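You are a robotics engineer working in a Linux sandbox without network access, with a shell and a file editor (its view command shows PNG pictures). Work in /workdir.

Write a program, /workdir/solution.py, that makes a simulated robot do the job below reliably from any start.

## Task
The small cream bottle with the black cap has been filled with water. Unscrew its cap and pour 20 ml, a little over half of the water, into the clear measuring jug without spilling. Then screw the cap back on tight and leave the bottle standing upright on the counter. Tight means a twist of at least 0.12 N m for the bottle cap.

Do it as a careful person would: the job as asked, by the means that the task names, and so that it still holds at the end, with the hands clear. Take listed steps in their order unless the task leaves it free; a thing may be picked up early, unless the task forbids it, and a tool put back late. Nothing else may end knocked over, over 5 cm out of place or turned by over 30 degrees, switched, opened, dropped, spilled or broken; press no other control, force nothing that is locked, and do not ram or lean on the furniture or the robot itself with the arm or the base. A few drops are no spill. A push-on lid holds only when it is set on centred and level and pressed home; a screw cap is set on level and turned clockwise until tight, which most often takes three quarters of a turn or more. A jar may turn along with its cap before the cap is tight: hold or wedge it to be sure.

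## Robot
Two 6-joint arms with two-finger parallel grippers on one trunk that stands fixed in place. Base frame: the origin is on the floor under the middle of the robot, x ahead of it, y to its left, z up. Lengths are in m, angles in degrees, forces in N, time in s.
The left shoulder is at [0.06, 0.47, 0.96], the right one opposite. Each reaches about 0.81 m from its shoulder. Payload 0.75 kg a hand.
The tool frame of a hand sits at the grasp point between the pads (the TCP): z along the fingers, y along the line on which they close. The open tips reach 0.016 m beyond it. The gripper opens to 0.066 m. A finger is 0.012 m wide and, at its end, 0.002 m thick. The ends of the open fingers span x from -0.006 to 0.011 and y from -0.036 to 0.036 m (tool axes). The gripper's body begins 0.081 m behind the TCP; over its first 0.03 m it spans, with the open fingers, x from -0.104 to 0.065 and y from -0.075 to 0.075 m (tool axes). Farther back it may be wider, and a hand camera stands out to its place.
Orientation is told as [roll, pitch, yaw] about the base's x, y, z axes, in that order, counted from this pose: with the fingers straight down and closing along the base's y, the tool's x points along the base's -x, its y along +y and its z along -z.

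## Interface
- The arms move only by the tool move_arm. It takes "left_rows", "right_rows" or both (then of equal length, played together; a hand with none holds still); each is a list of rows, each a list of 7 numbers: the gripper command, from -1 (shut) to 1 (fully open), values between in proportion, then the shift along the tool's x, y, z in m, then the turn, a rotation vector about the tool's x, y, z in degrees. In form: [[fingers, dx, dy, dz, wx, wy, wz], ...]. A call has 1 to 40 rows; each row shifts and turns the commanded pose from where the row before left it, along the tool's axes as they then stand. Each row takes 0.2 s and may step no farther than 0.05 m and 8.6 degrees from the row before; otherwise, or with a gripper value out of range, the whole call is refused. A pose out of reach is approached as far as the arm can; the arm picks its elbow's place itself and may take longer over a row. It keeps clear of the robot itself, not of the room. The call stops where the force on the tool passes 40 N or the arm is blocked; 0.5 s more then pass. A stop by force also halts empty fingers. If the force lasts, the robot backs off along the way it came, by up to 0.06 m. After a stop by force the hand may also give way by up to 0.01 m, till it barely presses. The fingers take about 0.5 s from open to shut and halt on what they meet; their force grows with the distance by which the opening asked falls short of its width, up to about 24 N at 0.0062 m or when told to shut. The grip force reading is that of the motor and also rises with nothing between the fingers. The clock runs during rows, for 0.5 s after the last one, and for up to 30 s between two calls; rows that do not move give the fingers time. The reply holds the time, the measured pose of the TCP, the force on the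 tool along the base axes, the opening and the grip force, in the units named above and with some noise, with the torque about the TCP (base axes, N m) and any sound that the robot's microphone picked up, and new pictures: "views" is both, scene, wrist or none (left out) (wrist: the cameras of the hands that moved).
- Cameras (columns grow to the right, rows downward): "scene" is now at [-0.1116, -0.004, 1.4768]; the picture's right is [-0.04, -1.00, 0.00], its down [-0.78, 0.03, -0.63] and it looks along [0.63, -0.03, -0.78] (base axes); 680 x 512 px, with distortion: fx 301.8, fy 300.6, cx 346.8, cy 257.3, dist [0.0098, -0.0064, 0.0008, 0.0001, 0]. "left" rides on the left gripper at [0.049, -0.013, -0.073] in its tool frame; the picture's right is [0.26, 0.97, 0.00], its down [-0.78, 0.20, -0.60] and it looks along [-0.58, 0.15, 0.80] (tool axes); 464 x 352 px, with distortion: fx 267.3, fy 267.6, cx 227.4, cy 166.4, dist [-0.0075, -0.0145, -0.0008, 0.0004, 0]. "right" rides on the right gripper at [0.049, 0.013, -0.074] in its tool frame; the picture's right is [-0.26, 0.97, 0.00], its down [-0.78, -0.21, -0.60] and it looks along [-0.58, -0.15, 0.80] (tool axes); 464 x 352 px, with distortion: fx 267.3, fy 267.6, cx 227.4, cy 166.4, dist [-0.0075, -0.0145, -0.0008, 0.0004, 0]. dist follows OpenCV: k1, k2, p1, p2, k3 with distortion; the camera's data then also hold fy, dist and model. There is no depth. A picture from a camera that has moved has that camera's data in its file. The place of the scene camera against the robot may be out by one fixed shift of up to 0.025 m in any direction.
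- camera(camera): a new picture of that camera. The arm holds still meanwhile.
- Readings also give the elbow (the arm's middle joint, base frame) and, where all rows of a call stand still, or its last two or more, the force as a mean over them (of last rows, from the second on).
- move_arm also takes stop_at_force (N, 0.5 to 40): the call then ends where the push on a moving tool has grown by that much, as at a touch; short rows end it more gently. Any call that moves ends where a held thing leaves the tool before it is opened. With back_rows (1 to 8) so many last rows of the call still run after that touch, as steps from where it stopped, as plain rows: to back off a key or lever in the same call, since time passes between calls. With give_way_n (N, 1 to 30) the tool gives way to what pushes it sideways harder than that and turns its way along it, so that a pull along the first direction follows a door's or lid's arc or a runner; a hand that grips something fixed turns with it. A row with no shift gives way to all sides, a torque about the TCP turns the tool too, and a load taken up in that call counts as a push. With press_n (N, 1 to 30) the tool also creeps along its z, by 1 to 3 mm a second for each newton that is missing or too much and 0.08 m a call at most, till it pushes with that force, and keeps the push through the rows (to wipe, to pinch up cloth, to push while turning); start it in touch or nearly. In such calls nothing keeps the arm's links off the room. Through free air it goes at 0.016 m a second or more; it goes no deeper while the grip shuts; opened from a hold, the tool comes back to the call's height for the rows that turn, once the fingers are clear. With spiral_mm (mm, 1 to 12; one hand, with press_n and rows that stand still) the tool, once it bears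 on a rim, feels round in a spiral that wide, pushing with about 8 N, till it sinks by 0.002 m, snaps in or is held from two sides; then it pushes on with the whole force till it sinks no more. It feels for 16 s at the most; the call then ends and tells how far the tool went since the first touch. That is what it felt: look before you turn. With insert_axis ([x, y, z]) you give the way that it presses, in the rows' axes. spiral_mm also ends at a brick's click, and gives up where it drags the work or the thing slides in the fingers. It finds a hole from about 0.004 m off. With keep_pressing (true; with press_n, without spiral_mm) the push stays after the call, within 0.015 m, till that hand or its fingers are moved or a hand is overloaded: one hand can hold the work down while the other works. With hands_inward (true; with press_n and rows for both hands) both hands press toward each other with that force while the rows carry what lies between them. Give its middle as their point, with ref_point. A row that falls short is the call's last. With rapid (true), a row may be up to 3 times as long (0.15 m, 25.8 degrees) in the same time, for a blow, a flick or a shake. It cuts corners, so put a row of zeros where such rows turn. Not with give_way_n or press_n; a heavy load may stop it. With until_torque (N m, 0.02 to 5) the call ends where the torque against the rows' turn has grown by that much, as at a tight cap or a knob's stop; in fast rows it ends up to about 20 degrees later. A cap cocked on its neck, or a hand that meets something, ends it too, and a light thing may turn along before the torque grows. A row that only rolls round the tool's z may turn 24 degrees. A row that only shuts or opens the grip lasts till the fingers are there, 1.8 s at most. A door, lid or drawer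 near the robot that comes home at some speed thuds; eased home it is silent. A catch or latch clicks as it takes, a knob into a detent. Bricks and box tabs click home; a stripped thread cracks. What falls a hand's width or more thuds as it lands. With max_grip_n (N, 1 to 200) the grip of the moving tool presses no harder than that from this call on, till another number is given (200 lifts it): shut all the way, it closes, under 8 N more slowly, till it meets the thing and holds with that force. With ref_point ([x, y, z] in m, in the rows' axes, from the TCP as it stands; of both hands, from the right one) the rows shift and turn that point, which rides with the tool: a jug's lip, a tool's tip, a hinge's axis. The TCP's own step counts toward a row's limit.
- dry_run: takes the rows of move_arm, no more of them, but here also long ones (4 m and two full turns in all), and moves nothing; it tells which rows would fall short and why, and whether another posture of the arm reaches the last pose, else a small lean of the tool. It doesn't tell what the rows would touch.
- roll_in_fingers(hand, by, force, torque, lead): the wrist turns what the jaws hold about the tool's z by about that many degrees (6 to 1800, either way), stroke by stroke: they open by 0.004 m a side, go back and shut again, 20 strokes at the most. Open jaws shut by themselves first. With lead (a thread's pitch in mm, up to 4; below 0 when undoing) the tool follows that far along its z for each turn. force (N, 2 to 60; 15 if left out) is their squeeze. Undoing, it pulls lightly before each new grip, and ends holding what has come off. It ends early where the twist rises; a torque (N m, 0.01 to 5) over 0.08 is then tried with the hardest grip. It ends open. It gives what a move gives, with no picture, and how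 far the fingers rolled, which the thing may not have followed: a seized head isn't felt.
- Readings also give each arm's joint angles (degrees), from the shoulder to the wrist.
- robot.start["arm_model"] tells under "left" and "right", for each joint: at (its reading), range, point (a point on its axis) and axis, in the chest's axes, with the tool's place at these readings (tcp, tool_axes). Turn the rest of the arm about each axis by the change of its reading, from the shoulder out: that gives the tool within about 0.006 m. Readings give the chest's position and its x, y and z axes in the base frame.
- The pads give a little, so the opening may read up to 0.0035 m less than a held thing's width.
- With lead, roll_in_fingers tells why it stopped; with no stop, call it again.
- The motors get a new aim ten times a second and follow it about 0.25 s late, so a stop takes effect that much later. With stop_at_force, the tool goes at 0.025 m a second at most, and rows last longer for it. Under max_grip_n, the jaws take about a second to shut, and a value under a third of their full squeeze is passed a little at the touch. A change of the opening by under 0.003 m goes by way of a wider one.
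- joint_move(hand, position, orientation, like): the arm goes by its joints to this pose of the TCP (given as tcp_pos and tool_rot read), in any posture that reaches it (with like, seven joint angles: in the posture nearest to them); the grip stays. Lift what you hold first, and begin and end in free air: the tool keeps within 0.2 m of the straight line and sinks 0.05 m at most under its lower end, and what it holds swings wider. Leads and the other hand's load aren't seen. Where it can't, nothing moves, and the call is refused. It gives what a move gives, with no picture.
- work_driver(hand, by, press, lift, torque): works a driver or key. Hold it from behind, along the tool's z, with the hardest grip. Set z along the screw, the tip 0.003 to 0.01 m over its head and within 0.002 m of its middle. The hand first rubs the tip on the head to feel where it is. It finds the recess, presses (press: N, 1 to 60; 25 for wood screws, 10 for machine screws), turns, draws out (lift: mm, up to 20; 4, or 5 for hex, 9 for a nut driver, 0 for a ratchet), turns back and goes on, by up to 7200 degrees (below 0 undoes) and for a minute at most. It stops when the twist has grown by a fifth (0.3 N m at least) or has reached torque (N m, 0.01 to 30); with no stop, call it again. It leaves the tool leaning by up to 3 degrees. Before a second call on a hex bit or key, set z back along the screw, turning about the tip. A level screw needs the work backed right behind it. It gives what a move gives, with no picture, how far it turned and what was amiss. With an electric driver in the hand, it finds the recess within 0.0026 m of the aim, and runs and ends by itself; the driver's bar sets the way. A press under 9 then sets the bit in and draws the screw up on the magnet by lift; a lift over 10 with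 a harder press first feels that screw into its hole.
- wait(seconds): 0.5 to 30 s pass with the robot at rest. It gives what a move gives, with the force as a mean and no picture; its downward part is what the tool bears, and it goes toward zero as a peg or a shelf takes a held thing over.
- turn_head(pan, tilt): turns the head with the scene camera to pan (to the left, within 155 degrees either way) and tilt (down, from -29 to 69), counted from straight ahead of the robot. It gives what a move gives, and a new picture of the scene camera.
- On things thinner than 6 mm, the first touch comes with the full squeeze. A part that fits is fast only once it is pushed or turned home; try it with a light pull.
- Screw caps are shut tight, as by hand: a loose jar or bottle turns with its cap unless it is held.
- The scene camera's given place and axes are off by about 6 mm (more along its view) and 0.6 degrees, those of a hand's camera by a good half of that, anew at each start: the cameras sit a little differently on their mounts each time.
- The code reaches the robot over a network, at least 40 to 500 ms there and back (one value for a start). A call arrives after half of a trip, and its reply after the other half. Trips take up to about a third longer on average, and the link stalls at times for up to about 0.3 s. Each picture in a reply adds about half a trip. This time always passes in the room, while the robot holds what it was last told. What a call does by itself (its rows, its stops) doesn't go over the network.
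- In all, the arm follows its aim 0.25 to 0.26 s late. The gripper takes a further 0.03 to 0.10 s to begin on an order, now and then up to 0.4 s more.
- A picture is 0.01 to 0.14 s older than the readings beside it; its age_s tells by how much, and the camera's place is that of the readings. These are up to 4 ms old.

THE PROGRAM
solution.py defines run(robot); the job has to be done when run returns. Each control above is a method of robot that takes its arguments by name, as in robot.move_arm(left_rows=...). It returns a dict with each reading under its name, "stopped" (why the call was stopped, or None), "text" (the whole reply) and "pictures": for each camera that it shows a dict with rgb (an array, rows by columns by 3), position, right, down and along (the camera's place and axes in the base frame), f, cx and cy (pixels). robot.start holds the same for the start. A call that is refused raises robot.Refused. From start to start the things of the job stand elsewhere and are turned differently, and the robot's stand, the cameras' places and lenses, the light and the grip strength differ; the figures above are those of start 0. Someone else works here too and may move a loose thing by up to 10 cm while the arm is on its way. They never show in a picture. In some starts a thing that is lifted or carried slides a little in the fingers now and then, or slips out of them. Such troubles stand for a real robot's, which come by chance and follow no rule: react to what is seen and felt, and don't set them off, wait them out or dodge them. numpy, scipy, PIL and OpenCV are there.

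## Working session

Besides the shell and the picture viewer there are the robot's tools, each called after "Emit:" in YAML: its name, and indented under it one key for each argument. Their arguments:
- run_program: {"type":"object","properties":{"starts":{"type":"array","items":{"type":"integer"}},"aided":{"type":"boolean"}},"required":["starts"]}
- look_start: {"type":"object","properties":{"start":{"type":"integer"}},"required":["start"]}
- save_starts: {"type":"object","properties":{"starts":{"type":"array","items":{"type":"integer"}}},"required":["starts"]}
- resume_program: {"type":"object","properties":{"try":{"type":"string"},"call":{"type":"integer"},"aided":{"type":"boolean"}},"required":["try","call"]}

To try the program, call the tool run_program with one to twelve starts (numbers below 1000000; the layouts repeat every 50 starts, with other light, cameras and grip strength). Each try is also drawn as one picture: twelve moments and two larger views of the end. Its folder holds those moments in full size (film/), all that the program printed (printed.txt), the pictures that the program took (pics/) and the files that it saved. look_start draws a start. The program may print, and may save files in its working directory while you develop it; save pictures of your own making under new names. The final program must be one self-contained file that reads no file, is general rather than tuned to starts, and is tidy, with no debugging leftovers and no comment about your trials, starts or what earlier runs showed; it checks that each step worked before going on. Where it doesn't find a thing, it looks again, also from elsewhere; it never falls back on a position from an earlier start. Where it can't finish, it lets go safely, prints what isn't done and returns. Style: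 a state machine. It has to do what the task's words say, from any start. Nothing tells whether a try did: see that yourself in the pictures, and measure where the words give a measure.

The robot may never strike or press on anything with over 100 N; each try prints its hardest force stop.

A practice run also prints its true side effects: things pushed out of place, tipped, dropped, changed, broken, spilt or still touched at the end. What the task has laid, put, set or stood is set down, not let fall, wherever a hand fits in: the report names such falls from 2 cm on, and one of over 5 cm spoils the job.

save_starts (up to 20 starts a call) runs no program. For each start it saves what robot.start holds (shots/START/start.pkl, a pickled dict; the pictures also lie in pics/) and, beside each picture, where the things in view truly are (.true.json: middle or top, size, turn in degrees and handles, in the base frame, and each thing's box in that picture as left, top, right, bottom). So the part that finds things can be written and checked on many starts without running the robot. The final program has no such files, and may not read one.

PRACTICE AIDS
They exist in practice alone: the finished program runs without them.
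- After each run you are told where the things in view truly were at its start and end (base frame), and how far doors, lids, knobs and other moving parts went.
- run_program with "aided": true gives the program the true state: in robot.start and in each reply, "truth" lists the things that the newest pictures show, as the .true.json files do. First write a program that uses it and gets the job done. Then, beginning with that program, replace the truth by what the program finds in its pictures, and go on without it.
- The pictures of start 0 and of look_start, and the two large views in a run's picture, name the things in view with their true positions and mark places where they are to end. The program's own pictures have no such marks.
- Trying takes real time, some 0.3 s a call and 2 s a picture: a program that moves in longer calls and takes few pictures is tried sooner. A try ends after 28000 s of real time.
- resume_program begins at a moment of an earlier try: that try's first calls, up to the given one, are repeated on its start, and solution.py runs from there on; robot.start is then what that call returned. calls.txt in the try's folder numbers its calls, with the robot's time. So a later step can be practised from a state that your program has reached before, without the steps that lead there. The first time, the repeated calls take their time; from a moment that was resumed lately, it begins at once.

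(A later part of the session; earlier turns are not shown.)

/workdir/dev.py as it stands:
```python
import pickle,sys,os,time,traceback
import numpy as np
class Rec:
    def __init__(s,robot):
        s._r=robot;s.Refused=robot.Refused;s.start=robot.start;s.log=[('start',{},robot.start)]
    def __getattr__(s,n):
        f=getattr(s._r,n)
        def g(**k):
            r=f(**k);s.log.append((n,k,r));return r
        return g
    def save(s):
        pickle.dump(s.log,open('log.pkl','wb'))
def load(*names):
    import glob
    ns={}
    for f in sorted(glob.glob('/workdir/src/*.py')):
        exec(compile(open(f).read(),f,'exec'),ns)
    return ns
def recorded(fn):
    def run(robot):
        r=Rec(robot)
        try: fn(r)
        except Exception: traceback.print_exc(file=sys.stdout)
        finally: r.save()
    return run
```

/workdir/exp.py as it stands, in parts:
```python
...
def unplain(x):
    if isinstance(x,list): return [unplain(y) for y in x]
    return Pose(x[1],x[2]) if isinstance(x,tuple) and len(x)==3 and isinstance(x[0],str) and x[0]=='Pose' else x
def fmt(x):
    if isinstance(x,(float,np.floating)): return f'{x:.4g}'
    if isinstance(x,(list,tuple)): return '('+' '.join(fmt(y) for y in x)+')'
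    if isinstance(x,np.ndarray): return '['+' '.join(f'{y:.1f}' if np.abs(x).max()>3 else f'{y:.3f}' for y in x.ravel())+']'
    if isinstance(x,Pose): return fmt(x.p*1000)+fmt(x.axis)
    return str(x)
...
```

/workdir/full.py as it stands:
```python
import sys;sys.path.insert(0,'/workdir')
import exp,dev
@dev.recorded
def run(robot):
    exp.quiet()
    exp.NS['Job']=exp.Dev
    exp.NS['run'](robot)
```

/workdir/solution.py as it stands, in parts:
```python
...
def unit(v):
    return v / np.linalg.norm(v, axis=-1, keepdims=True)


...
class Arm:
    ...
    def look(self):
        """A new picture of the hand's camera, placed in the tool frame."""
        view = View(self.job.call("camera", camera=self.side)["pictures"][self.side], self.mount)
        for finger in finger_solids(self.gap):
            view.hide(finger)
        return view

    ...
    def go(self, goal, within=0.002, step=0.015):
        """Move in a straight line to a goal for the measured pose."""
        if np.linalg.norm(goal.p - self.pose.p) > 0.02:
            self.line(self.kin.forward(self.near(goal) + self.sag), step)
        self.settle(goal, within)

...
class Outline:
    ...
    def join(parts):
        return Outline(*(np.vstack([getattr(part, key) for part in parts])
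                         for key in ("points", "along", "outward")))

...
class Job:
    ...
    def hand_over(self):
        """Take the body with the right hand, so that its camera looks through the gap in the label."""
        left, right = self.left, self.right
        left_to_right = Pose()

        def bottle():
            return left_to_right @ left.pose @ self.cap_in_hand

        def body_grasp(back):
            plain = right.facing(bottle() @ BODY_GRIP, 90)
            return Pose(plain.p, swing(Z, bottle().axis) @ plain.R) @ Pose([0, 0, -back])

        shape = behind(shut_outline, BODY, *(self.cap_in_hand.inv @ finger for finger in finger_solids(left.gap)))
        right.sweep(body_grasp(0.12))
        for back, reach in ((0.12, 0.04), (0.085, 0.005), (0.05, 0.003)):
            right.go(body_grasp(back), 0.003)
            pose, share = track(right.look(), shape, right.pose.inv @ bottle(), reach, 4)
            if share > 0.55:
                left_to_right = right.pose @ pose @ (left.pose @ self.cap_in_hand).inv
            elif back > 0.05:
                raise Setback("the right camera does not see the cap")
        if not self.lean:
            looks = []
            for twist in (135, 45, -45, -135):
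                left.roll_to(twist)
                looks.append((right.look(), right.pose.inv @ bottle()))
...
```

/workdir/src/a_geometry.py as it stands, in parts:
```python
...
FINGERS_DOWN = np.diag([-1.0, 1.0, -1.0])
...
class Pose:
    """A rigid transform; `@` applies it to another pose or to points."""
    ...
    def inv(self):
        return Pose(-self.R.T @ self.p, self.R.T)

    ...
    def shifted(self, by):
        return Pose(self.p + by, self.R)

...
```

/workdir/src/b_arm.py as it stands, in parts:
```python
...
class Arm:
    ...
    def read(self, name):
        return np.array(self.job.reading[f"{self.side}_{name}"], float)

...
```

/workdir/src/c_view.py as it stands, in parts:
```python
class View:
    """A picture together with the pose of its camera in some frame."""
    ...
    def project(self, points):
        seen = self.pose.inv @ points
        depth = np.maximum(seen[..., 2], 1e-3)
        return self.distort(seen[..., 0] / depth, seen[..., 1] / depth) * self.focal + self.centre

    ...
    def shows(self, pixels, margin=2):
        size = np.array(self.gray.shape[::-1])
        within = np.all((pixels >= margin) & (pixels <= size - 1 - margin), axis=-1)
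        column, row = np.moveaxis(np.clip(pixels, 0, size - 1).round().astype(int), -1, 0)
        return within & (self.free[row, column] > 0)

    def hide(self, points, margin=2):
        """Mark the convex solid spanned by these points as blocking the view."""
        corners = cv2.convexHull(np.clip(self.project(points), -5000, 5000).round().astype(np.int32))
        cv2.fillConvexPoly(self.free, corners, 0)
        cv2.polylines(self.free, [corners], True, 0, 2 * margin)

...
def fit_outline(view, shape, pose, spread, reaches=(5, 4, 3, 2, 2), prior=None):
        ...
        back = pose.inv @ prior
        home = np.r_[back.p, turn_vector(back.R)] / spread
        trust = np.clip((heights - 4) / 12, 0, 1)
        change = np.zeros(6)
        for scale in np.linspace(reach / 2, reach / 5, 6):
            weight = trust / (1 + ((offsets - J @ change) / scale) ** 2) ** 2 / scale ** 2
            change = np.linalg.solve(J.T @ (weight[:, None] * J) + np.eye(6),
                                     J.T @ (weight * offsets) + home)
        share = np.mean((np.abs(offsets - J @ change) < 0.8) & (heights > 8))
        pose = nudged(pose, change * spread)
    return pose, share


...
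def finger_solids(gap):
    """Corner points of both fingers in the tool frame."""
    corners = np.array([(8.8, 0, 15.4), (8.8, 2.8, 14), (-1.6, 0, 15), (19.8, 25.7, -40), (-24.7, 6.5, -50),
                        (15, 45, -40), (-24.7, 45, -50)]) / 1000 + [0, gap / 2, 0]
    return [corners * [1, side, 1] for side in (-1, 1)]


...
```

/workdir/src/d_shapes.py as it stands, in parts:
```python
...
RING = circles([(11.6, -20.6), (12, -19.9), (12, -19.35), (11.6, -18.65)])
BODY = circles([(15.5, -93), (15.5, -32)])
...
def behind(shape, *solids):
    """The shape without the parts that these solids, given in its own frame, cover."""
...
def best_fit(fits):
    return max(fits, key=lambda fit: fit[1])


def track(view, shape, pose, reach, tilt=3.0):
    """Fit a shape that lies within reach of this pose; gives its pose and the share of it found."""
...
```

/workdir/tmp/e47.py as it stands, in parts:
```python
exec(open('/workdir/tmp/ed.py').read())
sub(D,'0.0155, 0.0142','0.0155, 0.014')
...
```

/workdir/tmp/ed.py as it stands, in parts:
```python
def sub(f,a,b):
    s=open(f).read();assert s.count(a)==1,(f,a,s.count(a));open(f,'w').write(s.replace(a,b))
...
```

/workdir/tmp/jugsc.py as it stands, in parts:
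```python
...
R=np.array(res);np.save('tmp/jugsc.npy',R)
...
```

```bash
cd /workdir && cat > tmp/ho_test.py <<'E'
import pickle,time,sys,numpy as np
from exp import *
data=pickle.load(open('tmp/ho.pkl','rb'))
rng=np.random.default_rng(int(sys.argv[2]))
def search(view,shape,guess,mode):
    if mode=='old': return track(view,shape,guess,0.04,4)
    if mode=='three': return best_fit(track(view,shape,guess.shifted(a*Y),0.04,4) for a in (-0.05,0,0.05))
    if mode=='three3': return best_fit(track(view,shape,guess.shifted(a*Y),0.03,4) for a in (-0.055,0,0.055))
bad=0;n=0;t0=time.time();seen=set()
for o in data:
    lk=o['looks'][0]
    if min(l['seen'][6] for l in o['looks'][:2])<0.8: continue
    key=(o['run'].split('start')[1],bool(o['lean']))
    if key in seen: continue
    seen.add(key)
    cih=Pose(*o['cih']);L,R=Pose(*lk['P']['left']),Pose(*lk['P']['right'])
    view=View(lk['pic'],Pose(*lk['mount']))
    for f in finger_solids(lk['rgap']): view.hide(f)
    shape=behind(shut_outline,BODY,*(cih.inv@f for f in finger_solids(lk['lgap'])))
    g=R.inv@L@cih; s=np.array(lk['seen'][:3])/1000
    for off in (0,rng.uniform(-0.075,0.075)):
        gg=g if off==0 else Pose([g.p[0],s[1]+off,g.p[2]],g.R)
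        pose,share=search(view,shape,gg,sys.argv[1]); n+=1
        e=(pose.p-s)*1000
        if np.linalg.norm(e)>5 or share<0.7:
            bad+=1;print(o['run'],o['lean'],'off',fmt((s-gg.p)*1000),'err',fmt(e),fmt(share),'was',lk['seen'][6],flush=True)
print(sys.argv[1],'bad',bad,'of',n,'s each',(time.time()-t0)/n)
E
(time ./py tmp/ho_test.py old 1 > tmp/ho_old.txt 2>&1 &  time ./py tmp/ho_test.py three 1 > tmp/ho_three.txt 2>&1; wait); cat tmp/ho_old.txt tmp/ho_three.txt
```

```text
028_start28 None off [0.9 -67.6 4.5] err [-17.1 53.7 -36.8] 0.64 was 0.9077
028_start53 None off [4.7 -67.3 9.9] err [-34.1 26.6 -25.7] 0.5862 was 0.9221
028_start61 None off [-5.6 70.9 -3.5] err [-39.6 -27.5 -6.4] 0.7368 was 1.0
034_start104 65 off [1.1 54.9 14.3] err [-10.2 -32.0 -67.3] 0.6774 was 0.8654
035_start69 0 off [-4.2 -72.1 5.6] err [-10.6 91.2 -46.3] 0 was 0.9535
035_start70 20 off [-8.9 -69.2 0.8] err [-21.4 47.2 -25.5] 0.5769 was 0.9792
038_start72 0 off [-0.6 -70.5 2.3] err [38.0 44.2 40.4] 0.5915 was 0.9643
038_start74 20 off [14.0 57.6 20.1] err [-43.9 -22.7 -35.3] 0.5217 was 0.8919
038_start77 0 off [-11.7 -62.6 -4.1] err [0.4 20.0 -45.7] 0.3 was 1.0
038_start78 20 off [0.9 69.1 7.8] err [-19.9 -96.0 -5.3] 0.2222 was 0.92
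044_start103 65 off [4.6 65.6 -7.3] err [25.8 -92.9 25.1] 0.4375 was 1.0
045_start100 0 off [0.8 -52.9 -3.6] err [-4.2 8.8 -4.2] 0.2326 was 0.9434
old bad 12 of 90 s each 1.037584580315484
038_start52 0 off [-6.0 50.9 -1.8] err [3.2 -145.5 -11.3] 1 was 0.9531
three bad 1 of 90 s each 2.9358131859037613
real	1m34.595s
user	1m25.532s
sys	0m7.027s

real	4m25.445s
user	5m29.544s
sys	0m27.628s
```

```bash
cd /workdir && cat > tmp/replay.py <<'E'
import pickle,sys,inspect,io,contextlib,collections,numpy as np
import exp
NS=exp.NS
class End(Exception): pass
class Fake:
    class Refused(Exception): pass
    def __init__(s,Lg): s.Lg=Lg;s.i=0;s.start=Lg[0][2];s.log=[Lg[0]]
    def __getattr__(s,n):
        def g(**k):
            s.i+=1
            if s.i>=len(s.Lg) or s.Lg[s.i][0]!=n: raise End(f'{s.i}/{len(s.Lg)}')
            s.log.append(s.Lg[s.i]); return s.Lg[s.i][2]
        return g
stats=collections.defaultdict(list)
track0=NS['track']
def track(view,shape,pose,reach,tilt=3.0):
    p,sh=track0(view,shape,pose,reach,tilt)
    o=shape(view,p); n=view.shows(view.project(p@o.points)).sum()
    who=[f.function for f in inspect.stack()[1:6] if f.function!='<genexpr>' and f.function!='best_fit'][:2]
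    if sh>0.3: stats[tuple(who)].append((n,round(sh,2)))
    return p,sh
NS['track']=track; NS['Job']=exp.Dev
for run in sys.argv[1:]:
    Lg=pickle.load(open(f'runs/{run}/log.pkl','rb'))
    try:
        with contextlib.redirect_stdout(io.StringIO()): NS['run'](Fake(Lg))
        print(run,'whole')
    except End as e: print(run,'diverged',e)
for k,v in stats.items(): print(k,len(v),sorted((int(a),float(b)) for a,b in v)[:6],'median',np.median([a for a,b in v]))
E
(./py tmp/replay.py 038_start72 038_start73 038_start74 038_start75 > tmp/r1.txt 2>&1 & ./py tmp/replay.py 038_start76 038_start77 038_start78 038_start52 > tmp/r2.txt 2>&1; wait); cat tmp/r1.txt tmp/r2.txt; ls -d runs/04[4-6]*
```

```text
038_start72 diverged 75/290
038_start73 diverged 125/274
038_start74 diverged 37/324
038_start75 whole
('find_cap_near', 'look_closer') 11 [(77, 0.34), (90, 0.31), (90, 0.4), (90, 0.44), (90, 0.46), (90, 0.46)] median 90.0
('see_cap', 'close_in') 27 [(90, 0.76), (90, 0.76), (90, 0.76), (90, 0.76), (90, 0.76), (90, 0.76)] median 90.0
('see_cap', 'see_held_cap') 10 [(47, 0.81), (49, 0.78), (49, 1.0), (50, 1.0), (52, 1.0), (52, 1.0)] median 52.0
('hand_over', 'run') 9 [(28, 1.0), (28, 1.0), (29, 1.0), (32, 1.0), (34, 1.0), (34, 1.0)] median 34.0
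('see_neck', 'unscrew') 4 [(54, 0.87), (57, 0.79), (60, 0.7), (67, 0.78)] median 58.5
('fit_open_bottle', 'see_bottle') 64 [(44, 0.95), (45, 0.93), (46, 0.76), (46, 0.78), (46, 0.96), (47, 0.7)] median 100.0
('see_neck', 'set_cap_on') 10 [(24, 1.0), (37, 0.97), (50, 0.74), (52, 0.77), (54, 0.72), (54, 0.74)] median 54.0
('see_cap', 'put_down') 2 [(90, 0.97), (90, 0.99)] median 90.0
038_start76 whole
038_start77 whole
038_start78 whole
038_start52 whole
('find_cap_near', 'look_closer') 15 [(49, 0.57), (61, 0.34), (62, 0.32), (90, 0.31), (90, 0.4), (90, 0.41)] median 90.0
('see_cap', 'close_in') 51 [(90, 0.71), (90, 0.71), (90, 0.71), (90, 0.72), (90, 0.72), (90, 0.72)] median 90.0
('see_cap', 'see_held_cap') 17 [(48, 0.46), (49, 0.52), (49, 0.96), (49, 1.0), (49, 1.0), (49, 1.0)] median 51.0
('hand_over', 'run') 15 [(25, 0.96), (26, 0.92), (27, 0.96), (27, 1.0), (27, 1.0), (30, 1.0)] median 35.0
('see_neck', 'unscrew') 8 [(54, 0.85), (55, 0.82), (56, 0.89), (56, 0.93), (63, 0.78), (63, 0.84)] median 59.5
('fit_open_bottle', 'see_bottle') 142 [(43, 0.65), (43, 0.86), (43, 0.86), (44, 0.59), (44, 0.73), (44, 0.89)] median 100.0
('see_neck', 'set_cap_on') 48 [(20, 1.0), (21, 1.0), (21, 1.0), (21, 1.0), (22, 1.0), (26, 1.0)] median 54.0
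('see_cap', 'put_down') 8 [(90, 0.93), (90, 0.94), (90, 0.94), (90, 0.96), (90, 0.97), (90, 0.98)] median 90.0
runs/044_start100
runs/044_start101
runs/044_start102
runs/044_start103
runs/044_start104
runs/044_start106
runs/044_start108
runs/044_start110
runs/045_start100
runs/045_start101
runs/045_start102
runs/045_start103
runs/045_start104
runs/045_start106
runs/045_start107
runs/045_start109
runs/046_start50
runs/046_start51
runs/046_start52
runs/046_start76
runs/046_start77
runs/046_start79
```

```bash
cd /workdir && cat > tmp/e1.py <<'E'
exec(open('/workdir/tmp/ed.py').read())
sub(C,"share = np.mean((np.abs(offsets - J @ change) < 0.8) & (heights > 8))","share = np.sum((np.abs(offsets - J @ change) < 0.8) & (heights > 8)) / max(len(points), 22)")
E
cat tmp/ed.py; cp -r src tmp/src_047; ./py tmp/e1.py; grep -n "max(len(points)" src/*.py
(time ./py tmp/ho_test.py three 1 > tmp/ho_a.txt 2>&1 &  time ./py tmp/ho_test.py three 2 > tmp/ho_b.txt 2>&1; wait); cat tmp/ho_a.txt tmp/ho_b.txt
```

```text
def sub(f,a,b):
    s=open(f).read();assert s.count(a)==1,(f,a,s.count(a));open(f,'w').write(s.replace(a,b))
def cut(f,a,b,new=''):
    s=open(f).read();assert s.count(a)==1,(a,s.count(a));i=s.index(a);k=s.index(b,i) if b else len(s);open(f,'w').write(s[:i]+new+s[k:])
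G='/workdir/src/g_job.py';A='/workdir/src/b_arm.py';D='/workdir/src/d_shapes.py';E='/workdir/src/e_counter.py';C='/workdir/src/c_view.py'
src/c_view.py:132:        share = np.sum((np.abs(offsets - J @ change) < 0.8) & (heights > 8)) / max(len(points), 22)
three bad 0 of 90 s each 3.787648015552097
three bad 0 of 90 s each 3.7907480955123902
real	5m42.163s
user	4m54.749s
sys	0m22.631s

real	5m42.439s
user	9m50.581s
sys	0m45.106s
```

```bash
cd /workdir && cat > tmp/e2.py <<'E'
exec(open('/workdir/tmp/ed.py').read())
sub(G,'''        left_to_right = Pose()

''','''        # The two arms' readings disagree by centimetres, mostly sideways; each new try looks from elsewhere.
        left_to_right = Pose((0, 0.03, -0.03)[self.tries["carry"] % 3] * X)

''')
sub(G,'''        for back, reach in ((0.12, 0.04), (0.085, 0.005), (0.05, 0.003)):
            right.go(body_grasp(back), 0.003)
            pose, share = track(right.look(), shape, right.pose.inv @ bottle(), reach, 4)
''','''        for back, reach, asides in ((0.12, 0.04, (-0.05, 0, 0.05)), (0.085, 0.008, (0,)), (0.05, 0.003, (0,))):
            right.go(body_grasp(back), 0.003)
            view, guess = right.look(), right.pose.inv @ bottle()
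            pose, share = best_fit(track(view, shape, guess.shifted(aside * Y), reach, 4) for aside in asides)
''')
E
./py tmp/e2.py
cat >> exp.py <<'E'
import inspect
_track=NS['track']
def _logged(view,shape,pose,reach,tilt=3.0):
    p,sh=_track(view,shape,pose,reach,tilt)
    who=[f.function for f in inspect.stack()[1:7] if f.function not in('<genexpr>','best_fit')][:3]
    d=p.p-pose.p; ray=unit(pose.p-view.pose.p); depth=d@ray
    n=view.shows(view.project(p@shape(view,p).points)).sum()
    with open('tracks.txt','a') as f: print('/'.join(who),round(reach*1000,1),round(1000*np.linalg.norm(d-depth*ray),1),round(1000*depth,1),round(float(sh),2),n,file=f)
    return p,sh
def log_tracks(): NS['track']=_logged
E
sed -i 's/    exp.quiet()/    exp.quiet(); exp.log_tracks()/' full.py; cat full.py; cp full.py solution.py; cat tmp/sum.py; cat tmp/sh.sh
```

```text
import sys;sys.path.insert(0,'/workdir')
import exp,dev
@dev.recorded
def run(robot):
    exp.quiet(); exp.log_tracks()
    exp.NS['Job']=exp.Dev
    exp.NS['run'](robot)
from tools_l import *
import re
for d in runs(*sys.argv[1:]):
    T=open(f'runs/{d}/out.txt').read().split('\n');o=[]
    for l in T:
        w=l.split()
        if not w: continue
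        if w[0] in('Setback','Done;','Not') or 'Error' in l or 'STOP' in l or 'WORDS' in l: o.append('\n    '+l[:170])
        elif len(w)>2 and w[1]=='poured' and abs(float(w[2]))>1.5: o.append(f'{float(w[2]):.1f}')
        elif len(w)>2 and w[1]=='turned' and len(w)>3: o.append(f'tw{float(w[2]):.0f}/{w[-1][:4]}')
        elif len(w)>2 and w[1]=='down': o.append('dz'+w[4].strip(']'))
        elif len(w)>2 and w[1]=='recover': o.append('\n    '+l[:120])
    print(d,' '.join(o))
#!/bin/bash
for d in /workdir/runs/$1_*; do echo $(basename $d): $(grep -h "style\|Setback\|STOP\|Error\|Done\|Not done\| side " $d/out.txt | sed 's/.* side .* /s/; s/STOPPED HERE.*/OK/; s/the commanded.*//' | cut -c1-110 | head -${2:-16} | tr '\n' '|'); done
```

Emit:
run_program:
  starts: [78,57,28,113,114,115,116,117,118,119,120,121]
  aided: true

```text
start 78: the program ran to its end; ended at 672 s after 316 calls; force stops 0; side effects: none; picture: runs/048_start78/film.png
truly, at the start (base frame, m): shower gel bottle middle [0.508, 0.092, 0.845], turned -67.0 degrees; measuring jug middle [0.46, -0.133, 0.872], turned -114.0 degrees; bottle cap middle [0.508, 0.092, 0.886], turned -67.0 degrees
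truly, at the end (base frame, m): shower gel bottle middle [0.473, 0.125, 0.845], turned 159.0 degrees; measuring jug middle [0.46, -0.133, 0.872], turned -114.0 degrees; cleaning cloth middle [0.736, -0.296, 0.818]

start 57: the program ran to its end; ended at 532 s after 316 calls; force stops 0; side effects: none; picture: runs/048_start57/film.png
truly, at the start (base frame, m): shower gel bottle middle [0.363, 0.174, 0.845], turned 95.0 degrees; measuring jug middle [0.285, -0.038, 0.872], turned 127.0 degrees; bottle cap middle [0.363, 0.174, 0.886], turned 95.0 degrees
truly, at the end (base frame, m): shower gel bottle middle [0.362, 0.173, 0.845], turned -174.0 degrees; measuring jug middle [0.285, -0.038, 0.872], turned 127.0 degrees; bottle cap middle [0.362, 0.173, 0.886], turned 76.0 degrees
truly, parts that move: towel ring turns from 0 (shut) to 100 (open) degrees: 0 at the start, 0 to 0 on the way, 0 at the end

start 28: the program ran to its end; ended at 538 s after 314 calls; force stops 0; side effects: none; picture: runs/048_start28/film.png
truly, at the start (base frame, m): shower gel bottle middle [0.508, 0.092, 0.845], turned -67.0 degrees; measuring jug middle [0.46, -0.133, 0.872], turned -114.0 degrees; bottle cap middle [0.508, 0.092, 0.886], turned -67.0 degrees
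truly, at the end (base frame, m): shower gel bottle middle [0.474, 0.126, 0.845], turned 158.0 degrees; measuring jug middle [0.46, -0.133, 0.872], turned -114.0 degrees; cleaning cloth middle [0.736, -0.296, 0.818]

start 113: the program ran to its end; ended at 462 s after 272 calls; force stops 0; side effects: none; picture: runs/048_start113/film.png
truly, at the start (base frame, m): shower gel bottle middle [0.273, 0.272, 0.845], turned 98.0 degrees; measuring jug middle [0.384, -0.207, 0.872], turned 105.0 degrees; bottle cap middle [0.273, 0.272, 0.886], turned 98.0 degrees
truly, at the end (base frame, m): shower gel bottle middle [0.279, 0.281, 0.845], turned 147.0 degrees; measuring jug middle [0.384, -0.207, 0.872], turned 105.0 degrees; bottle cap middle [0.279, 0.281, 0.886], turned 42.0 degrees; cleaning cloth middle [0.636, -0.245, 0.818]; round tray middle [0.642, -0.245, 0.815], turned -90.0 degrees

start 114: the program ran to its end; ended at 431 s after 256 calls; force stops 0; side effects: none; picture: runs/048_start114/film.png
truly, at the start (base frame, m): shower gel bottle middle [0.308, 0.28, 0.845], turned 27.0 degrees; measuring jug middle [0.44, 0.013, 0.872], turned -94.0 degrees; bottle cap middle [0.308, 0.28, 0.886], turned 27.0 degrees
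truly, at the end (base frame, m): shower gel bottle middle [0.314, 0.273, 0.845], turned 165.0 degrees; measuring jug middle [0.44, 0.013, 0.872], turned -93.0 degrees; bottle cap middle [0.314, 0.273, 0.886], turned 58.0 degrees; cleaning cloth middle [0.686, -0.245, 0.818]; round tray middle [0.692, -0.245, 0.815], turned -90.0 degrees

start 115: the program ran to its end; ended at 722 s after 470 calls; force stops 0; side effects: none; picture: runs/048_start115/film.png
truly, at the start (base frame, m): shower gel bottle middle [0.356, 0.245, 0.845], turned 132.0 degrees; measuring jug middle [0.364, -0.169, 0.872], turned 165.0 degrees; bottle cap middle [0.356, 0.245, 0.886], turned 132.0 degrees
truly, at the end (base frame, m): shower gel bottle middle [0.36, 0.245, 0.845], turned 174.0 degrees; measuring jug middle [0.364, -0.169, 0.872], turned 165.0 degrees; bottle cap middle [0.36, 0.245, 0.886], turned 51.0 degrees; cleaning cloth middle [0.686, -0.295, 0.818]; round tray middle [0.692, -0.295, 0.815], turned -90.0 degrees

start 116: the program ran to its end; ended at 453 s after 273 calls; force stops 0; side effects: none; picture: runs/048_start116/film.png
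truly, at the start (base frame, m): shower gel bottle middle [0.285, 0.218, 0.845], turned 21.0 degrees; measuring jug middle [0.357, -0.165, 0.872], turned -119.0 degrees; bottle cap middle [0.285, 0.218, 0.886], turned 21.0 degrees
truly, at the end (base frame, m): shower gel bottle middle [0.287, 0.213, 0.845], turned 148.0 degrees; measuring jug middle [0.357, -0.165, 0.872], turned -119.0 degrees; bottle cap middle [0.287, 0.213, 0.886], turned 36.0 degrees; cleaning cloth middle [0.636, -0.195, 0.818]

start 117: the program ran to its end; ended at 493 s after 269 calls; force stops 0; side effects: none; picture: runs/048_start117/film.png
truly, at the start (base frame, m): shower gel bottle middle [0.296, 0.31, 0.845], turned 57.0 degrees; measuring jug middle [0.381, -0.052, 0.872], turned 72.0 degrees; bottle cap middle [0.296, 0.31, 0.886], turned 57.0 degrees
truly, at the end (base frame, m): shower gel bottle middle [0.308, 0.312, 0.845], turned 168.0 degrees; measuring jug middle [0.381, -0.052, 0.872], turned 72.0 degrees; bottle cap middle [0.308, 0.312, 0.886], turned 58.0 degrees

start 118: the program ran to its end; ended at 522 s after 283 calls; force stops 0; side effects: none; picture: runs/048_start118/film.png
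truly, at the start (base frame, m): shower gel bottle middle [0.427, 0.289, 0.845], turned -13.0 degrees; measuring jug middle [0.487, -0.128, 0.872], turned 112.0 degrees; bottle cap middle [0.427, 0.289, 0.886], turned -13.0 degrees
truly, at the end (base frame, m): shower gel bottle middle [0.421, 0.274, 0.845], turned 180.0 degrees; measuring jug middle [0.487, -0.128, 0.872], turned 112.0 degrees; bottle cap middle [0.421, 0.274, 0.886], turned 75.0 degrees
truly, parts that move: top drawer slides from 0 (shut) to 380 (open) mm: 0 at the start, 0 to 0 on the way, 0 at the end

start 119: the program ran to its end; ended at 481 s after 273 calls; force stops 0; side effects: none; picture: runs/048_start119/film.png
truly, at the start (base frame, m): shower gel bottle middle [0.347, 0.208, 0.845], turned -92.0 degrees; measuring jug middle [0.326, -0.124, 0.872], turned 175.0 degrees; bottle cap middle [0.347, 0.208, 0.886], turned -92.0 degrees
truly, at the end (base frame, m): shower gel bottle middle [0.344, 0.194, 0.845], turned -179.0 degrees; measuring jug middle [0.326, -0.124, 0.872], turned 175.0 degrees; bottle cap middle [0.344, 0.194, 0.886], turned 66.0 degrees

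start 120: the program ran to its end; ended at 553 s after 330 calls; force stops 0; side effects: none; picture: runs/048_start120/film.png
truly, at the start (base frame, m): shower gel bottle middle [0.469, 0.08, 0.845], turned 76.0 degrees; measuring jug middle [0.401, -0.169, 0.872], turned 8.0 degrees; bottle cap middle [0.469, 0.08, 0.886], turned 76.0 degrees
truly, at the end (base frame, m): shower gel bottle middle [0.456, 0.098, 0.845], turned 170.0 degrees; measuring jug middle [0.401, -0.169, 0.872], turned 8.0 degrees; cleaning cloth middle [0.736, -0.295, 0.818]; round tray middle [0.742, -0.295, 0.815], turned -90.0 degrees
truly, parts that move: towel ring turns from 0 (shut) to 100 (open) degrees: 0 at the start, 0 to 0 on the way, 0 at the end

start 121: the program ran to its end; ended at 425 s after 260 calls; force stops 0; side effects: none; picture: runs/048_start121/film.png
truly, at the start (base frame, m): shower gel bottle middle [0.379, 0.187, 0.845], turned 35.0 degrees; measuring jug middle [0.313, -0.146, 0.872], turned 42.0 degrees; bottle cap middle [0.379, 0.187, 0.886], turned 35.0 degrees
truly, at the end (base frame, m): shower gel bottle middle [0.372, 0.176, 0.845], turned 164.0 degrees; measuring jug middle [0.313, -0.146, 0.872], turned 42.0 degrees; bottle cap middle [0.372, 0.176, 0.886], turned 60.0 degrees; cleaning cloth middle [0.636, -0.245, 0.818]; round tray middle [0.642, -0.245, 0.815], turned -90.0 degrees
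```

```bash
cd /workdir && ./py tmp/sum.py 048 && cat > tmp/audit.py <<'E'
import glob,sys,collections,numpy as np
S=collections.defaultdict(list)
for p in sys.argv[1:]:
  for f in sorted(glob.glob(f'runs/{p}*/tracks.txt')):
    rows=[l.split() for l in open(f)]
    groups=[];
    for r in rows:
        who=r[0];v=[float(x) for x in r[1:]]
        multi=('hand_over' in who.split('/')[0] and v[0]==40) or 'see_held_cap' in who or 'fit_open' in who or 'find_cap_near' in who
        if multi and groups and groups[-1][0]==who and groups[-1][1][0][0]==v[0]: groups[-1][1].append(v)
        else: groups.append((who,[v]))
    for who,vs in groups:
        v=max(vs,key=lambda v:v[3]); S[(who,v[0])].append(v[1:]+[f.split('/')[1]])
for k in sorted(S):
    a=np.array([v[:4] for v in S[k]])
    print(f'{k[0][:52]:52s} reach {k[1]:4.1f} n {len(a):3d} lat p50 {np.median(a[:,0]):4.1f} max {a[:,0].max():5.1f} depth {a[:,1].min():5.1f}..{a[:,1].max():5.1f} share min {a[:,2].min():.2f} p10 {np.percentile(a[:,2],10):.2f} shown min {a[:,3].min():.0f}')
E
./py tmp/audit.py 048; grep -h "hand error" runs/0[34]*/out.txt | awk '{print $4,$5}' | tr -d '[' | awk '{print sqrt($1*$1+$2*$2)}' | sort -n | tail -8
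```

```text
048_start28 5.7 11.9 17.7 20.3 tw-40/0.37 dz-4.9 
    Done; about 20 ml were poured.
048_start57 
    Setback in go_to_jug: the head's camera does not see the bottle's mouth. 
    97 recover True True t 170.6 ([0.277 0.182 1.072] 9 176) 
    Setback in go_to_jug: the head's camera does not see the bottle's mouth. 
    115 recover True True t 208.2 ([0.278 0.181 1.065] 8 175) 
    Setback in go_to_jug: the head's camera does not see the bottle's mouth. 
    133 recover True True t 245.8 ([0.273 0.182 1.063] 8 176) 
    Setback in go_to_jug: the head's camera does not see the bottle's mouth. 
    151 recover True True t 282.4 ([0.271 0.182 1.064] 9 176) 
    Setback in go_to_jug: the head's camera does not see the bottle's mouth. 
    169 recover True True t 319.3 ([0.275 0.181 1.065] 8 176) tw-42/0.28 dz-7.1 
    Not done: pouring 20 ml.
048_start78 5.7 12.9 17.2 19.3 20.3 tw-43/0.29 dz-4.9 
    Done; about 20 ml were poured.
048_start113 4.3 11.4 16.8 19.5 21.1 tw-41/0.35 dz-6.0 
    Done; about 21 ml were poured.
048_start114 6.0 12.8 17.1 19.6 tw-40/0.39 dz-6.8 
    Done; about 20 ml were poured.
048_start115 8.4 16.4 19.2 20.7 
    Setback in set_cap_on: the cap does not go over the neck. 
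    308 recover True True t 477.2 ([0.291 0.188 1.066] 4 162) tw-40/0.31 dz-6.5 
    Done; about 21 ml were poured.
048_start116 4.2 11.4 17.2 18.7 20.6 tw-43/0.26 dz-6.5 
    Done; about 21 ml were poured.
048_start117 3.8 9.9 17.6 19.7 tw-39/0.36 dz-7.7 
    Done; about 20 ml were poured.
048_start118 5.4 12.2 18.5 20.8 tw-44/0.30 dz-6.7 
    Done; about 21 ml were poured.
048_start119 2.5 7.4 15.3 18.1 19.6 tw-40/0.35 dz-9.0 
    Done; about 20 ml were poured.
048_start120 3.6 9.6 17.0 19.3 20.6 tw-46/0.27 dz-7.3 
    Done; about 21 ml were poured.
048_start121 4.8 11.4 17.1 19.6 tw-41/0.36 dz-6.8 
    Done; about 20 ml were poured.
find_cap_near/look_closer/survey                     reach 20.0 n  12 lat p50  2.5 max   5.7 depth -11.5..  5.3 share min 0.98 p10 0.98 shown min 90
fit_open_bottle/see_bottle/come_back                 reach  2.0 n  13 lat p50  0.0 max   0.1 depth  -0.9..  0.2 share min 0.74 p10 0.77 shown min 48
fit_open_bottle/see_bottle/come_back                 reach 12.0 n  13 lat p50  0.3 max   5.5 depth  -8.2..  2.6 share min 0.73 p10 0.79 shown min 48
fit_open_bottle/see_bottle/look_about                reach  2.0 n  71 lat p50  0.0 max   1.4 depth  -1.6..  1.1 share min 0.42 p10 0.74 shown min 43
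fit_open_bottle/see_bottle/look_about                reach 12.0 n  71 lat p50  0.1 max   4.2 depth  -3.6..  2.5 share min 0.41 p10 0.69 shown min 45
fit_open_bottle/see_bottle/unscrew                   reach  2.0 n  12 lat p50  0.1 max   0.1 depth  -0.2..  0.2 share min 0.77 p10 0.86 shown min 44
fit_open_bottle/see_bottle/unscrew                   reach 12.0 n  12 lat p50  1.9 max   4.1 depth  -7.1.. -1.1 share min 0.77 p10 0.85 shown min 43
hand_over/run/run                                    reach  3.0 n  15 lat p50  1.6 max   4.4 depth  -3.9..  1.0 share min 0.83 p10 0.87 shown min 24
hand_over/run/run                                    reach  8.0 n  15 lat p50  2.4 max   6.0 depth  -5.5..  3.3 share min 0.96 p10 0.96 shown min 26
hand_over/run/run                                    reach 40.0 n  15 lat p50 20.5 max  49.7 depth -13.4..  9.5 share min 0.88 p10 0.91 shown min 28
see_cap/close_in/centre_on_cap                       reach  6.0 n  72 lat p50  0.4 max   2.8 depth  -4.4..  1.2 share min 0.68 p10 0.71 shown min 90
see_cap/close_in/centre_on_cap                       reach 12.0 n  12 lat p50  1.0 max   1.8 depth  -1.6..  1.2 share min 0.73 p10 0.76 shown min 90
see_cap/close_in/centre_on_cap                       reach 14.0 n  12 lat p50  1.1 max   2.6 depth  -1.6..  2.5 share min 0.67 p10 0.71 shown min 90
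see_cap/close_in/centre_on_cap                       reach 18.0 n  12 lat p50  1.8 max   3.1 depth   0.2..  4.2 share min 0.73 p10 0.74 shown min 90
see_cap/close_in/pick_up                             reach  6.0 n  12 lat p50  1.9 max   3.2 depth  -2.1.. -0.6 share min 0.96 p10 0.96 shown min 90
see_cap/close_in/pick_up                             reach 18.0 n  12 lat p50  2.5 max   4.4 depth  -2.1..  0.1 share min 0.94 p10 0.94 shown min 90
see_cap/close_in/pick_up                             reach 20.0 n  12 lat p50  3.5 max   8.5 depth  -4.1..  0.1 share min 0.78 p10 0.82 shown min 90
see_cap/close_in/regrip                              reach  6.0 n   3 lat p50  0.9 max   1.7 depth  -2.4.. -1.1 share min 0.72 p10 0.72 shown min 90
see_cap/close_in/regrip                              reach 14.0 n   3 lat p50  1.5 max   2.4 depth  -1.5..  0.3 share min 0.76 p10 0.76 shown min 90
see_cap/close_in/regrip                              reach 20.0 n   3 lat p50  0.9 max   1.0 depth   5.1..  8.7 share min 0.74 p10 0.75 shown min 90
see_cap/put_down/run                                 reach  8.0 n  12 lat p50  2.8 max   4.9 depth   1.0..  2.6 share min 0.91 p10 0.93 shown min 90
see_cap/put_down/run                                 reach 14.0 n  12 lat p50  5.0 max   7.6 depth  -2.7..  1.7 share min 0.96 p10 0.97 shown min 85
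see_cap/see_held_cap/carry                           reach  6.0 n  12 lat p50  0.1 max   0.2 depth  -0.4..  0.7 share min 0.94 p10 0.98 shown min 49
see_cap/see_held_cap/pick_up                         reach  6.0 n  12 lat p50  1.6 max   5.3 depth  -1.0..  6.2 share min 1.00 p10 1.00 shown min 50
see_cap/see_held_cap/regrip                          reach  6.0 n   3 lat p50  0.2 max   0.6 depth  -0.8.. -0.4 share min 1.00 p10 1.00 shown min 49
see_cap/see_held_cap/take_back                       reach  6.0 n  12 lat p50  0.6 max   1.4 depth  -0.6..  0.4 share min 1.00 p10 1.00 shown min 49
see_neck/set_cap_on/run                              reach  0.7 n  19 lat p50  0.0 max   0.1 depth  -0.5..  0.3 share min 0.60 p10 0.64 shown min 52
see_neck/set_cap_on/run                              reach  2.0 n  75 lat p50  0.2 max   2.1 depth  -2.6..  2.6 share min 0.60 p10 0.66 shown min 18
see_neck/set_cap_on/run                              reach  6.0 n  45 lat p50  0.4 max   4.0 depth  -1.3..  4.1 share min 0.66 p10 0.73 shown min 32
see_neck/set_cap_on/run                              reach 18.0 n  13 lat p50  3.1 max   5.7 depth  -4.6..  0.5 share min 0.62 p10 0.66 shown min 64
see_neck/unscrew/run                                 reach  2.7 n  12 lat p50  1.1 max   3.2 depth  -0.6..  1.8 share min 0.80 p10 0.81 shown min 52
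see_neck/unscrew/run                                 reach  8.0 n  12 lat p50  1.2 max   2.5 depth  -2.1..  1.6 share min 0.80 p10 0.81 shown min 43
31.6547
33.8923
36.5591
39.3276
40.0192
43.1845
43.9902
44.5
```

```bash
cd /workdir && sed -n '1,60p' runs/048_start57/out.txt; ls runs/048_start57/pics | grep scene.png | head -30; grep -h "hand error" runs/0[34]*/out.txt | awk '{print $4,$5}' | tr -d '[' | sort -k2 -n | awk '{printf "(%s %s) ",$1,$2}'
```

```text
6 == survey t 7.1 ([0.363 0.174 0.845] 0 95)
7 jug [0.275 -0.062 0.800] -0.01553
10 bottle [342.7 161.2 892.5][0.000 0.000 1.000] [372.1 175.6 889.0][-0.010 -0.052 0.999]
10 == pick_up t 17.5 ([0.363 0.174 0.845] 0 95)
11 jug [0.275 -0.062 0.800] -0.01553
11 style (0 0)
16 cap [5.0 -1.5 70.6][-0.038 -0.054 -0.998] 0.9222
20 cap [-0.4 -3.1 30.1][-0.029 -0.053 -0.998] 0.9667
24 cap [-0.8 -2.5 -5.7][0.009 -0.051 -0.999] 1
25 gap 0.0224
27 cap [-0.094 -0.107 1.984][0.044 -0.020 -0.999] 1
27 == carry t 44.9 ([0.361 0.175 0.874] 2 90)
32 cap [0.134 -0.128 1.862][0.060 -0.019 -0.998] 1
32 == hand_over t 53.3 ([0.279 0.183 1.078] 5 30)
36 side [-55.5 48.1 124.4][-0.997 0.083 0.001] 1
40 side [-59.7 -4.1 84.9][-1.000 0.005 0.026] 1
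44 side [-53.5 -6.1 47.9][-1.000 0.010 0.002] 0.8621
52 window -83.59
57 gap 0.0267
60 == unscrew t 99.5 ([0.279 0.186 1.077] 2 164)
65 cap [0.9 1.8 30.8][-0.025 -0.024 -0.999] 0.7556
68 cap [0.7 -0.3 16.2][0.004 -0.003 -1.000] 0.7889
71 cap [-0.064 -0.394 0.609][-0.013 0.011 -1.000] 0.8556
73 cap [-0.021 -0.466 0.511][-0.010 0.010 -1.000] 0.8
75 gap 0.0222
79 own [0.042 0.327 2.208][-0.005 0.016 -1.000]
79 neck [1.0 -3.5 -25.4][0.000 -0.009 1.000] 0.9362
81 level 60.6 0.264 [-52.8 -0.1 -4.2][-1.000 0.014 -0.009] 0.7727 0.026
81 == go_to_jug t 134.9 ([0.278 0.185 1.078] 1 170)
83 jug [0.275 -0.062 0.800] -0.01553
Setback in go_to_jug: the head's camera does not see the bottle's mouth.
95 == recover t 167.2 ([0.277 0.181 1.072] 9 175)
97 recover True True t 170.6 ([0.277 0.182 1.072] 9 176)
99 == go_to_jug t 173.9 ([0.277 0.182 1.072] 9 176)
101 jug [0.275 -0.062 0.800] -0.01553
Setback in go_to_jug: the head's camera does not see the bottle's mouth.
113 == recover t 204.9 ([0.278 0.180 1.065] 8 175)
115 recover True True t 208.2 ([0.278 0.181 1.065] 8 175)
117 == go_to_jug t 211.5 ([0.278 0.181 1.065] 8 175)
119 jug [0.275 -0.062 0.800] -0.01553
Setback in go_to_jug: the head's camera does not see the bottle's mouth.
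131 == recover t 242.5 ([0.274 0.181 1.063] 8 175)
133 recover True True t 245.8 ([0.273 0.182 1.063] 8 176)
135 == go_to_jug t 249.1 ([0.273 0.182 1.064] 8 176)
137 jug [0.275 -0.062 0.800] -0.01553
Setback in go_to_jug: the head's camera does not see the bottle's mouth.
149 == recover t 279.0 ([0.271 0.182 1.064] 9 176)
151 recover True True t 282.4 ([0.271 0.182 1.064] 9 176)
153 == go_to_jug t 285.7 ([0.271 0.183 1.064] 9 176)
155 jug [0.275 -0.062 0.800] -0.01553
Setback in go_to_jug: the head's camera does not see the bottle's mouth.
167 == recover t 316.1 ([0.275 0.181 1.065] 8 176)
169 recover True True t 319.3 ([0.275 0.181 1.065] 8 176)
171 == come_back t 322.6 ([0.275 0.182 1.066] 9 176)
173 level 60.2 0.3023 [-42.2 -0.8 -5.1][-1.000 -0.002 0.003] 0.7551 0.0256
179 == set_cap_on t 334.2 ([0.276 0.187 1.076] 2 176)
183 own [-0.6 0.3 3.0][-0.005 0.010 -1.000]
183 neck [-2.7 3.7 -43.7][0.005 -0.003 1.000] 0.7396
186 own [-0.458 0.251 2.862][-0.003 0.010 -1.000]
186 neck [0.2 0.4 -30.8][0.000 -0.006 1.000] 0.8788
000_scene.png
008_scene.png
009_scene.png
013_scene.png
102_scene.png
104_scene.png
106_scene.png
108_scene.png
110_scene.png
112_scene.png
114_scene.png
116_scene.png
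120_scene.png
122_scene.png
124_scene.png
126_scene.png
128_scene.png
130_scene.png
132_scene.png
134_scene.png
138_scene.png
140_scene.png
142_scene.png
144_scene.png
146_scene.png
148_scene.png
150_scene.png
152_scene.png
156_scene.png
158_scene.png
(30.5 -31.7) (5.9 -31.1) (1.3 -30.2) (-5.7 -26.3) (-6.3 -16.3) (-6.4 -16.0) (-15.2 -15.7) (19.8 -15.2) (3.6 -14.9) (-15.5 -14.7) (-10.9 -14.1) (-15.5 -13.7) (-13.1 -9.8) (-13.9 -9.0) (-4.3 -3.5) (13.5 -3.5) (-2.3 -3.2) (-16.5 -0.9) (16.3 -0.6) (-17.3 1.1) (11.7 1.4) (12.1 1.8) (8.4 2.2) (6.4 3.2) (21.7 3.8) (9.4 4.0) (3.3 6.5) (-4.3 7.0) (-3.7 7.6) (-11.9 10.9) (-14.5 10.9) (-14.5 11.4) (-15.6 13.1) (-15.3 13.2) (-16.0 13.4) (-31.0 13.7) (-15.9 13.8) (-21.3 14.3) (-2.6 18.4) (-9.6 19.3) (0.3 22.3) (-9.7 22.6) (-10.3 24.0) (-16.1 24.3) (-25.6 26.1) (-28.5 27.1) (-14.5 37.3) (-17.9 39.3) (-20.3 39.6) 
```

```bash
cd /workdir && cat > tmp/m57.py <<'E'
import pickle,sys
from exp import *
from PIL import Image,ImageDraw
run=sys.argv[1]
Lg=pickle.load(open(f'runs/{run}/log.pkl','rb'))
job=None;r={};tiles=[]
for i,e in enumerate(Lg[:int(sys.argv[3])]):
    r.update(e[2])
    if 'job' in e[2]: job=e[2]['job'][0]
    if i>int(sys.argv[2]) and e[0]=='turn_head':
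        R=Pose(r['right_tcp_pos'],Rotation.from_euler('xyz',r['right_tool_rot'],degrees=True).as_matrix()@FINGERS_DOWN)
        v=View(e[2]['pictures']['scene']); v.pose=v.pose.shifted(job['head_error']*Z)
        ring=R@unplain(job['bottle_in_hand'])@RING.mean(0)
        px=v.project(ring)
        print(i,e[1],ring,px,[ (t['name'],t['centre']) for t in r.get('truth',[]) if 'shower' in t['name']])
        im=Image.fromarray(v.rgb.astype(np.uint8)).crop((px[0]-70,px[1]-70,px[0]+70,px[1]+70)).resize((560,560),Image.LANCZOS)
        ImageDraw.Draw(im).ellipse((277,277,283,283),outline='red'); tiles.append(im)
M=Image.new('RGB',(560*3,560*2))
for k,t in enumerate(tiles[:6]): M.paste(t,(560*(k%3),560*(k//3)))
M.save('tmp/m57.png')
E
./py tmp/m57.py 048_start57 83 96
```

```text
85 {'pan': -25, 'tilt': 52} [ 0.3198 -0.0895  1.0983] [271.44   199.7891] [('shower gel bottle', [0.34, -0.112, 1.063])]
87 {'pan': -25, 'tilt': 52} [ 0.3178 -0.0899  1.1005] [271.6368 199.4887] [('shower gel bottle', [0.339, -0.112, 1.065])]
89 {'pan': -25, 'tilt': 52} [0.3478 0.0059 1.1003] [216.5149 204.3322] [('shower gel bottle', [0.371, -0.016, 1.065])]
91 {'pan': -25, 'tilt': 52} [ 0.3208 -0.0911  1.1984] [259.3471 151.3301] [('shower gel bottle', [0.336, -0.11, 1.163])]
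93 {'pan': -25, 'tilt': 52} [ 0.3468 -0.1891  1.1029] [315.3273 176.1312] [('shower gel bottle', [0.363, -0.214, 1.068])]
95 {'pan': -25, 'tilt': 52} [0.2523 0.1972 1.1088] [ 91.5324 276.9018] [('shower gel bottle', [0.277, 0.181, 1.072])]
```

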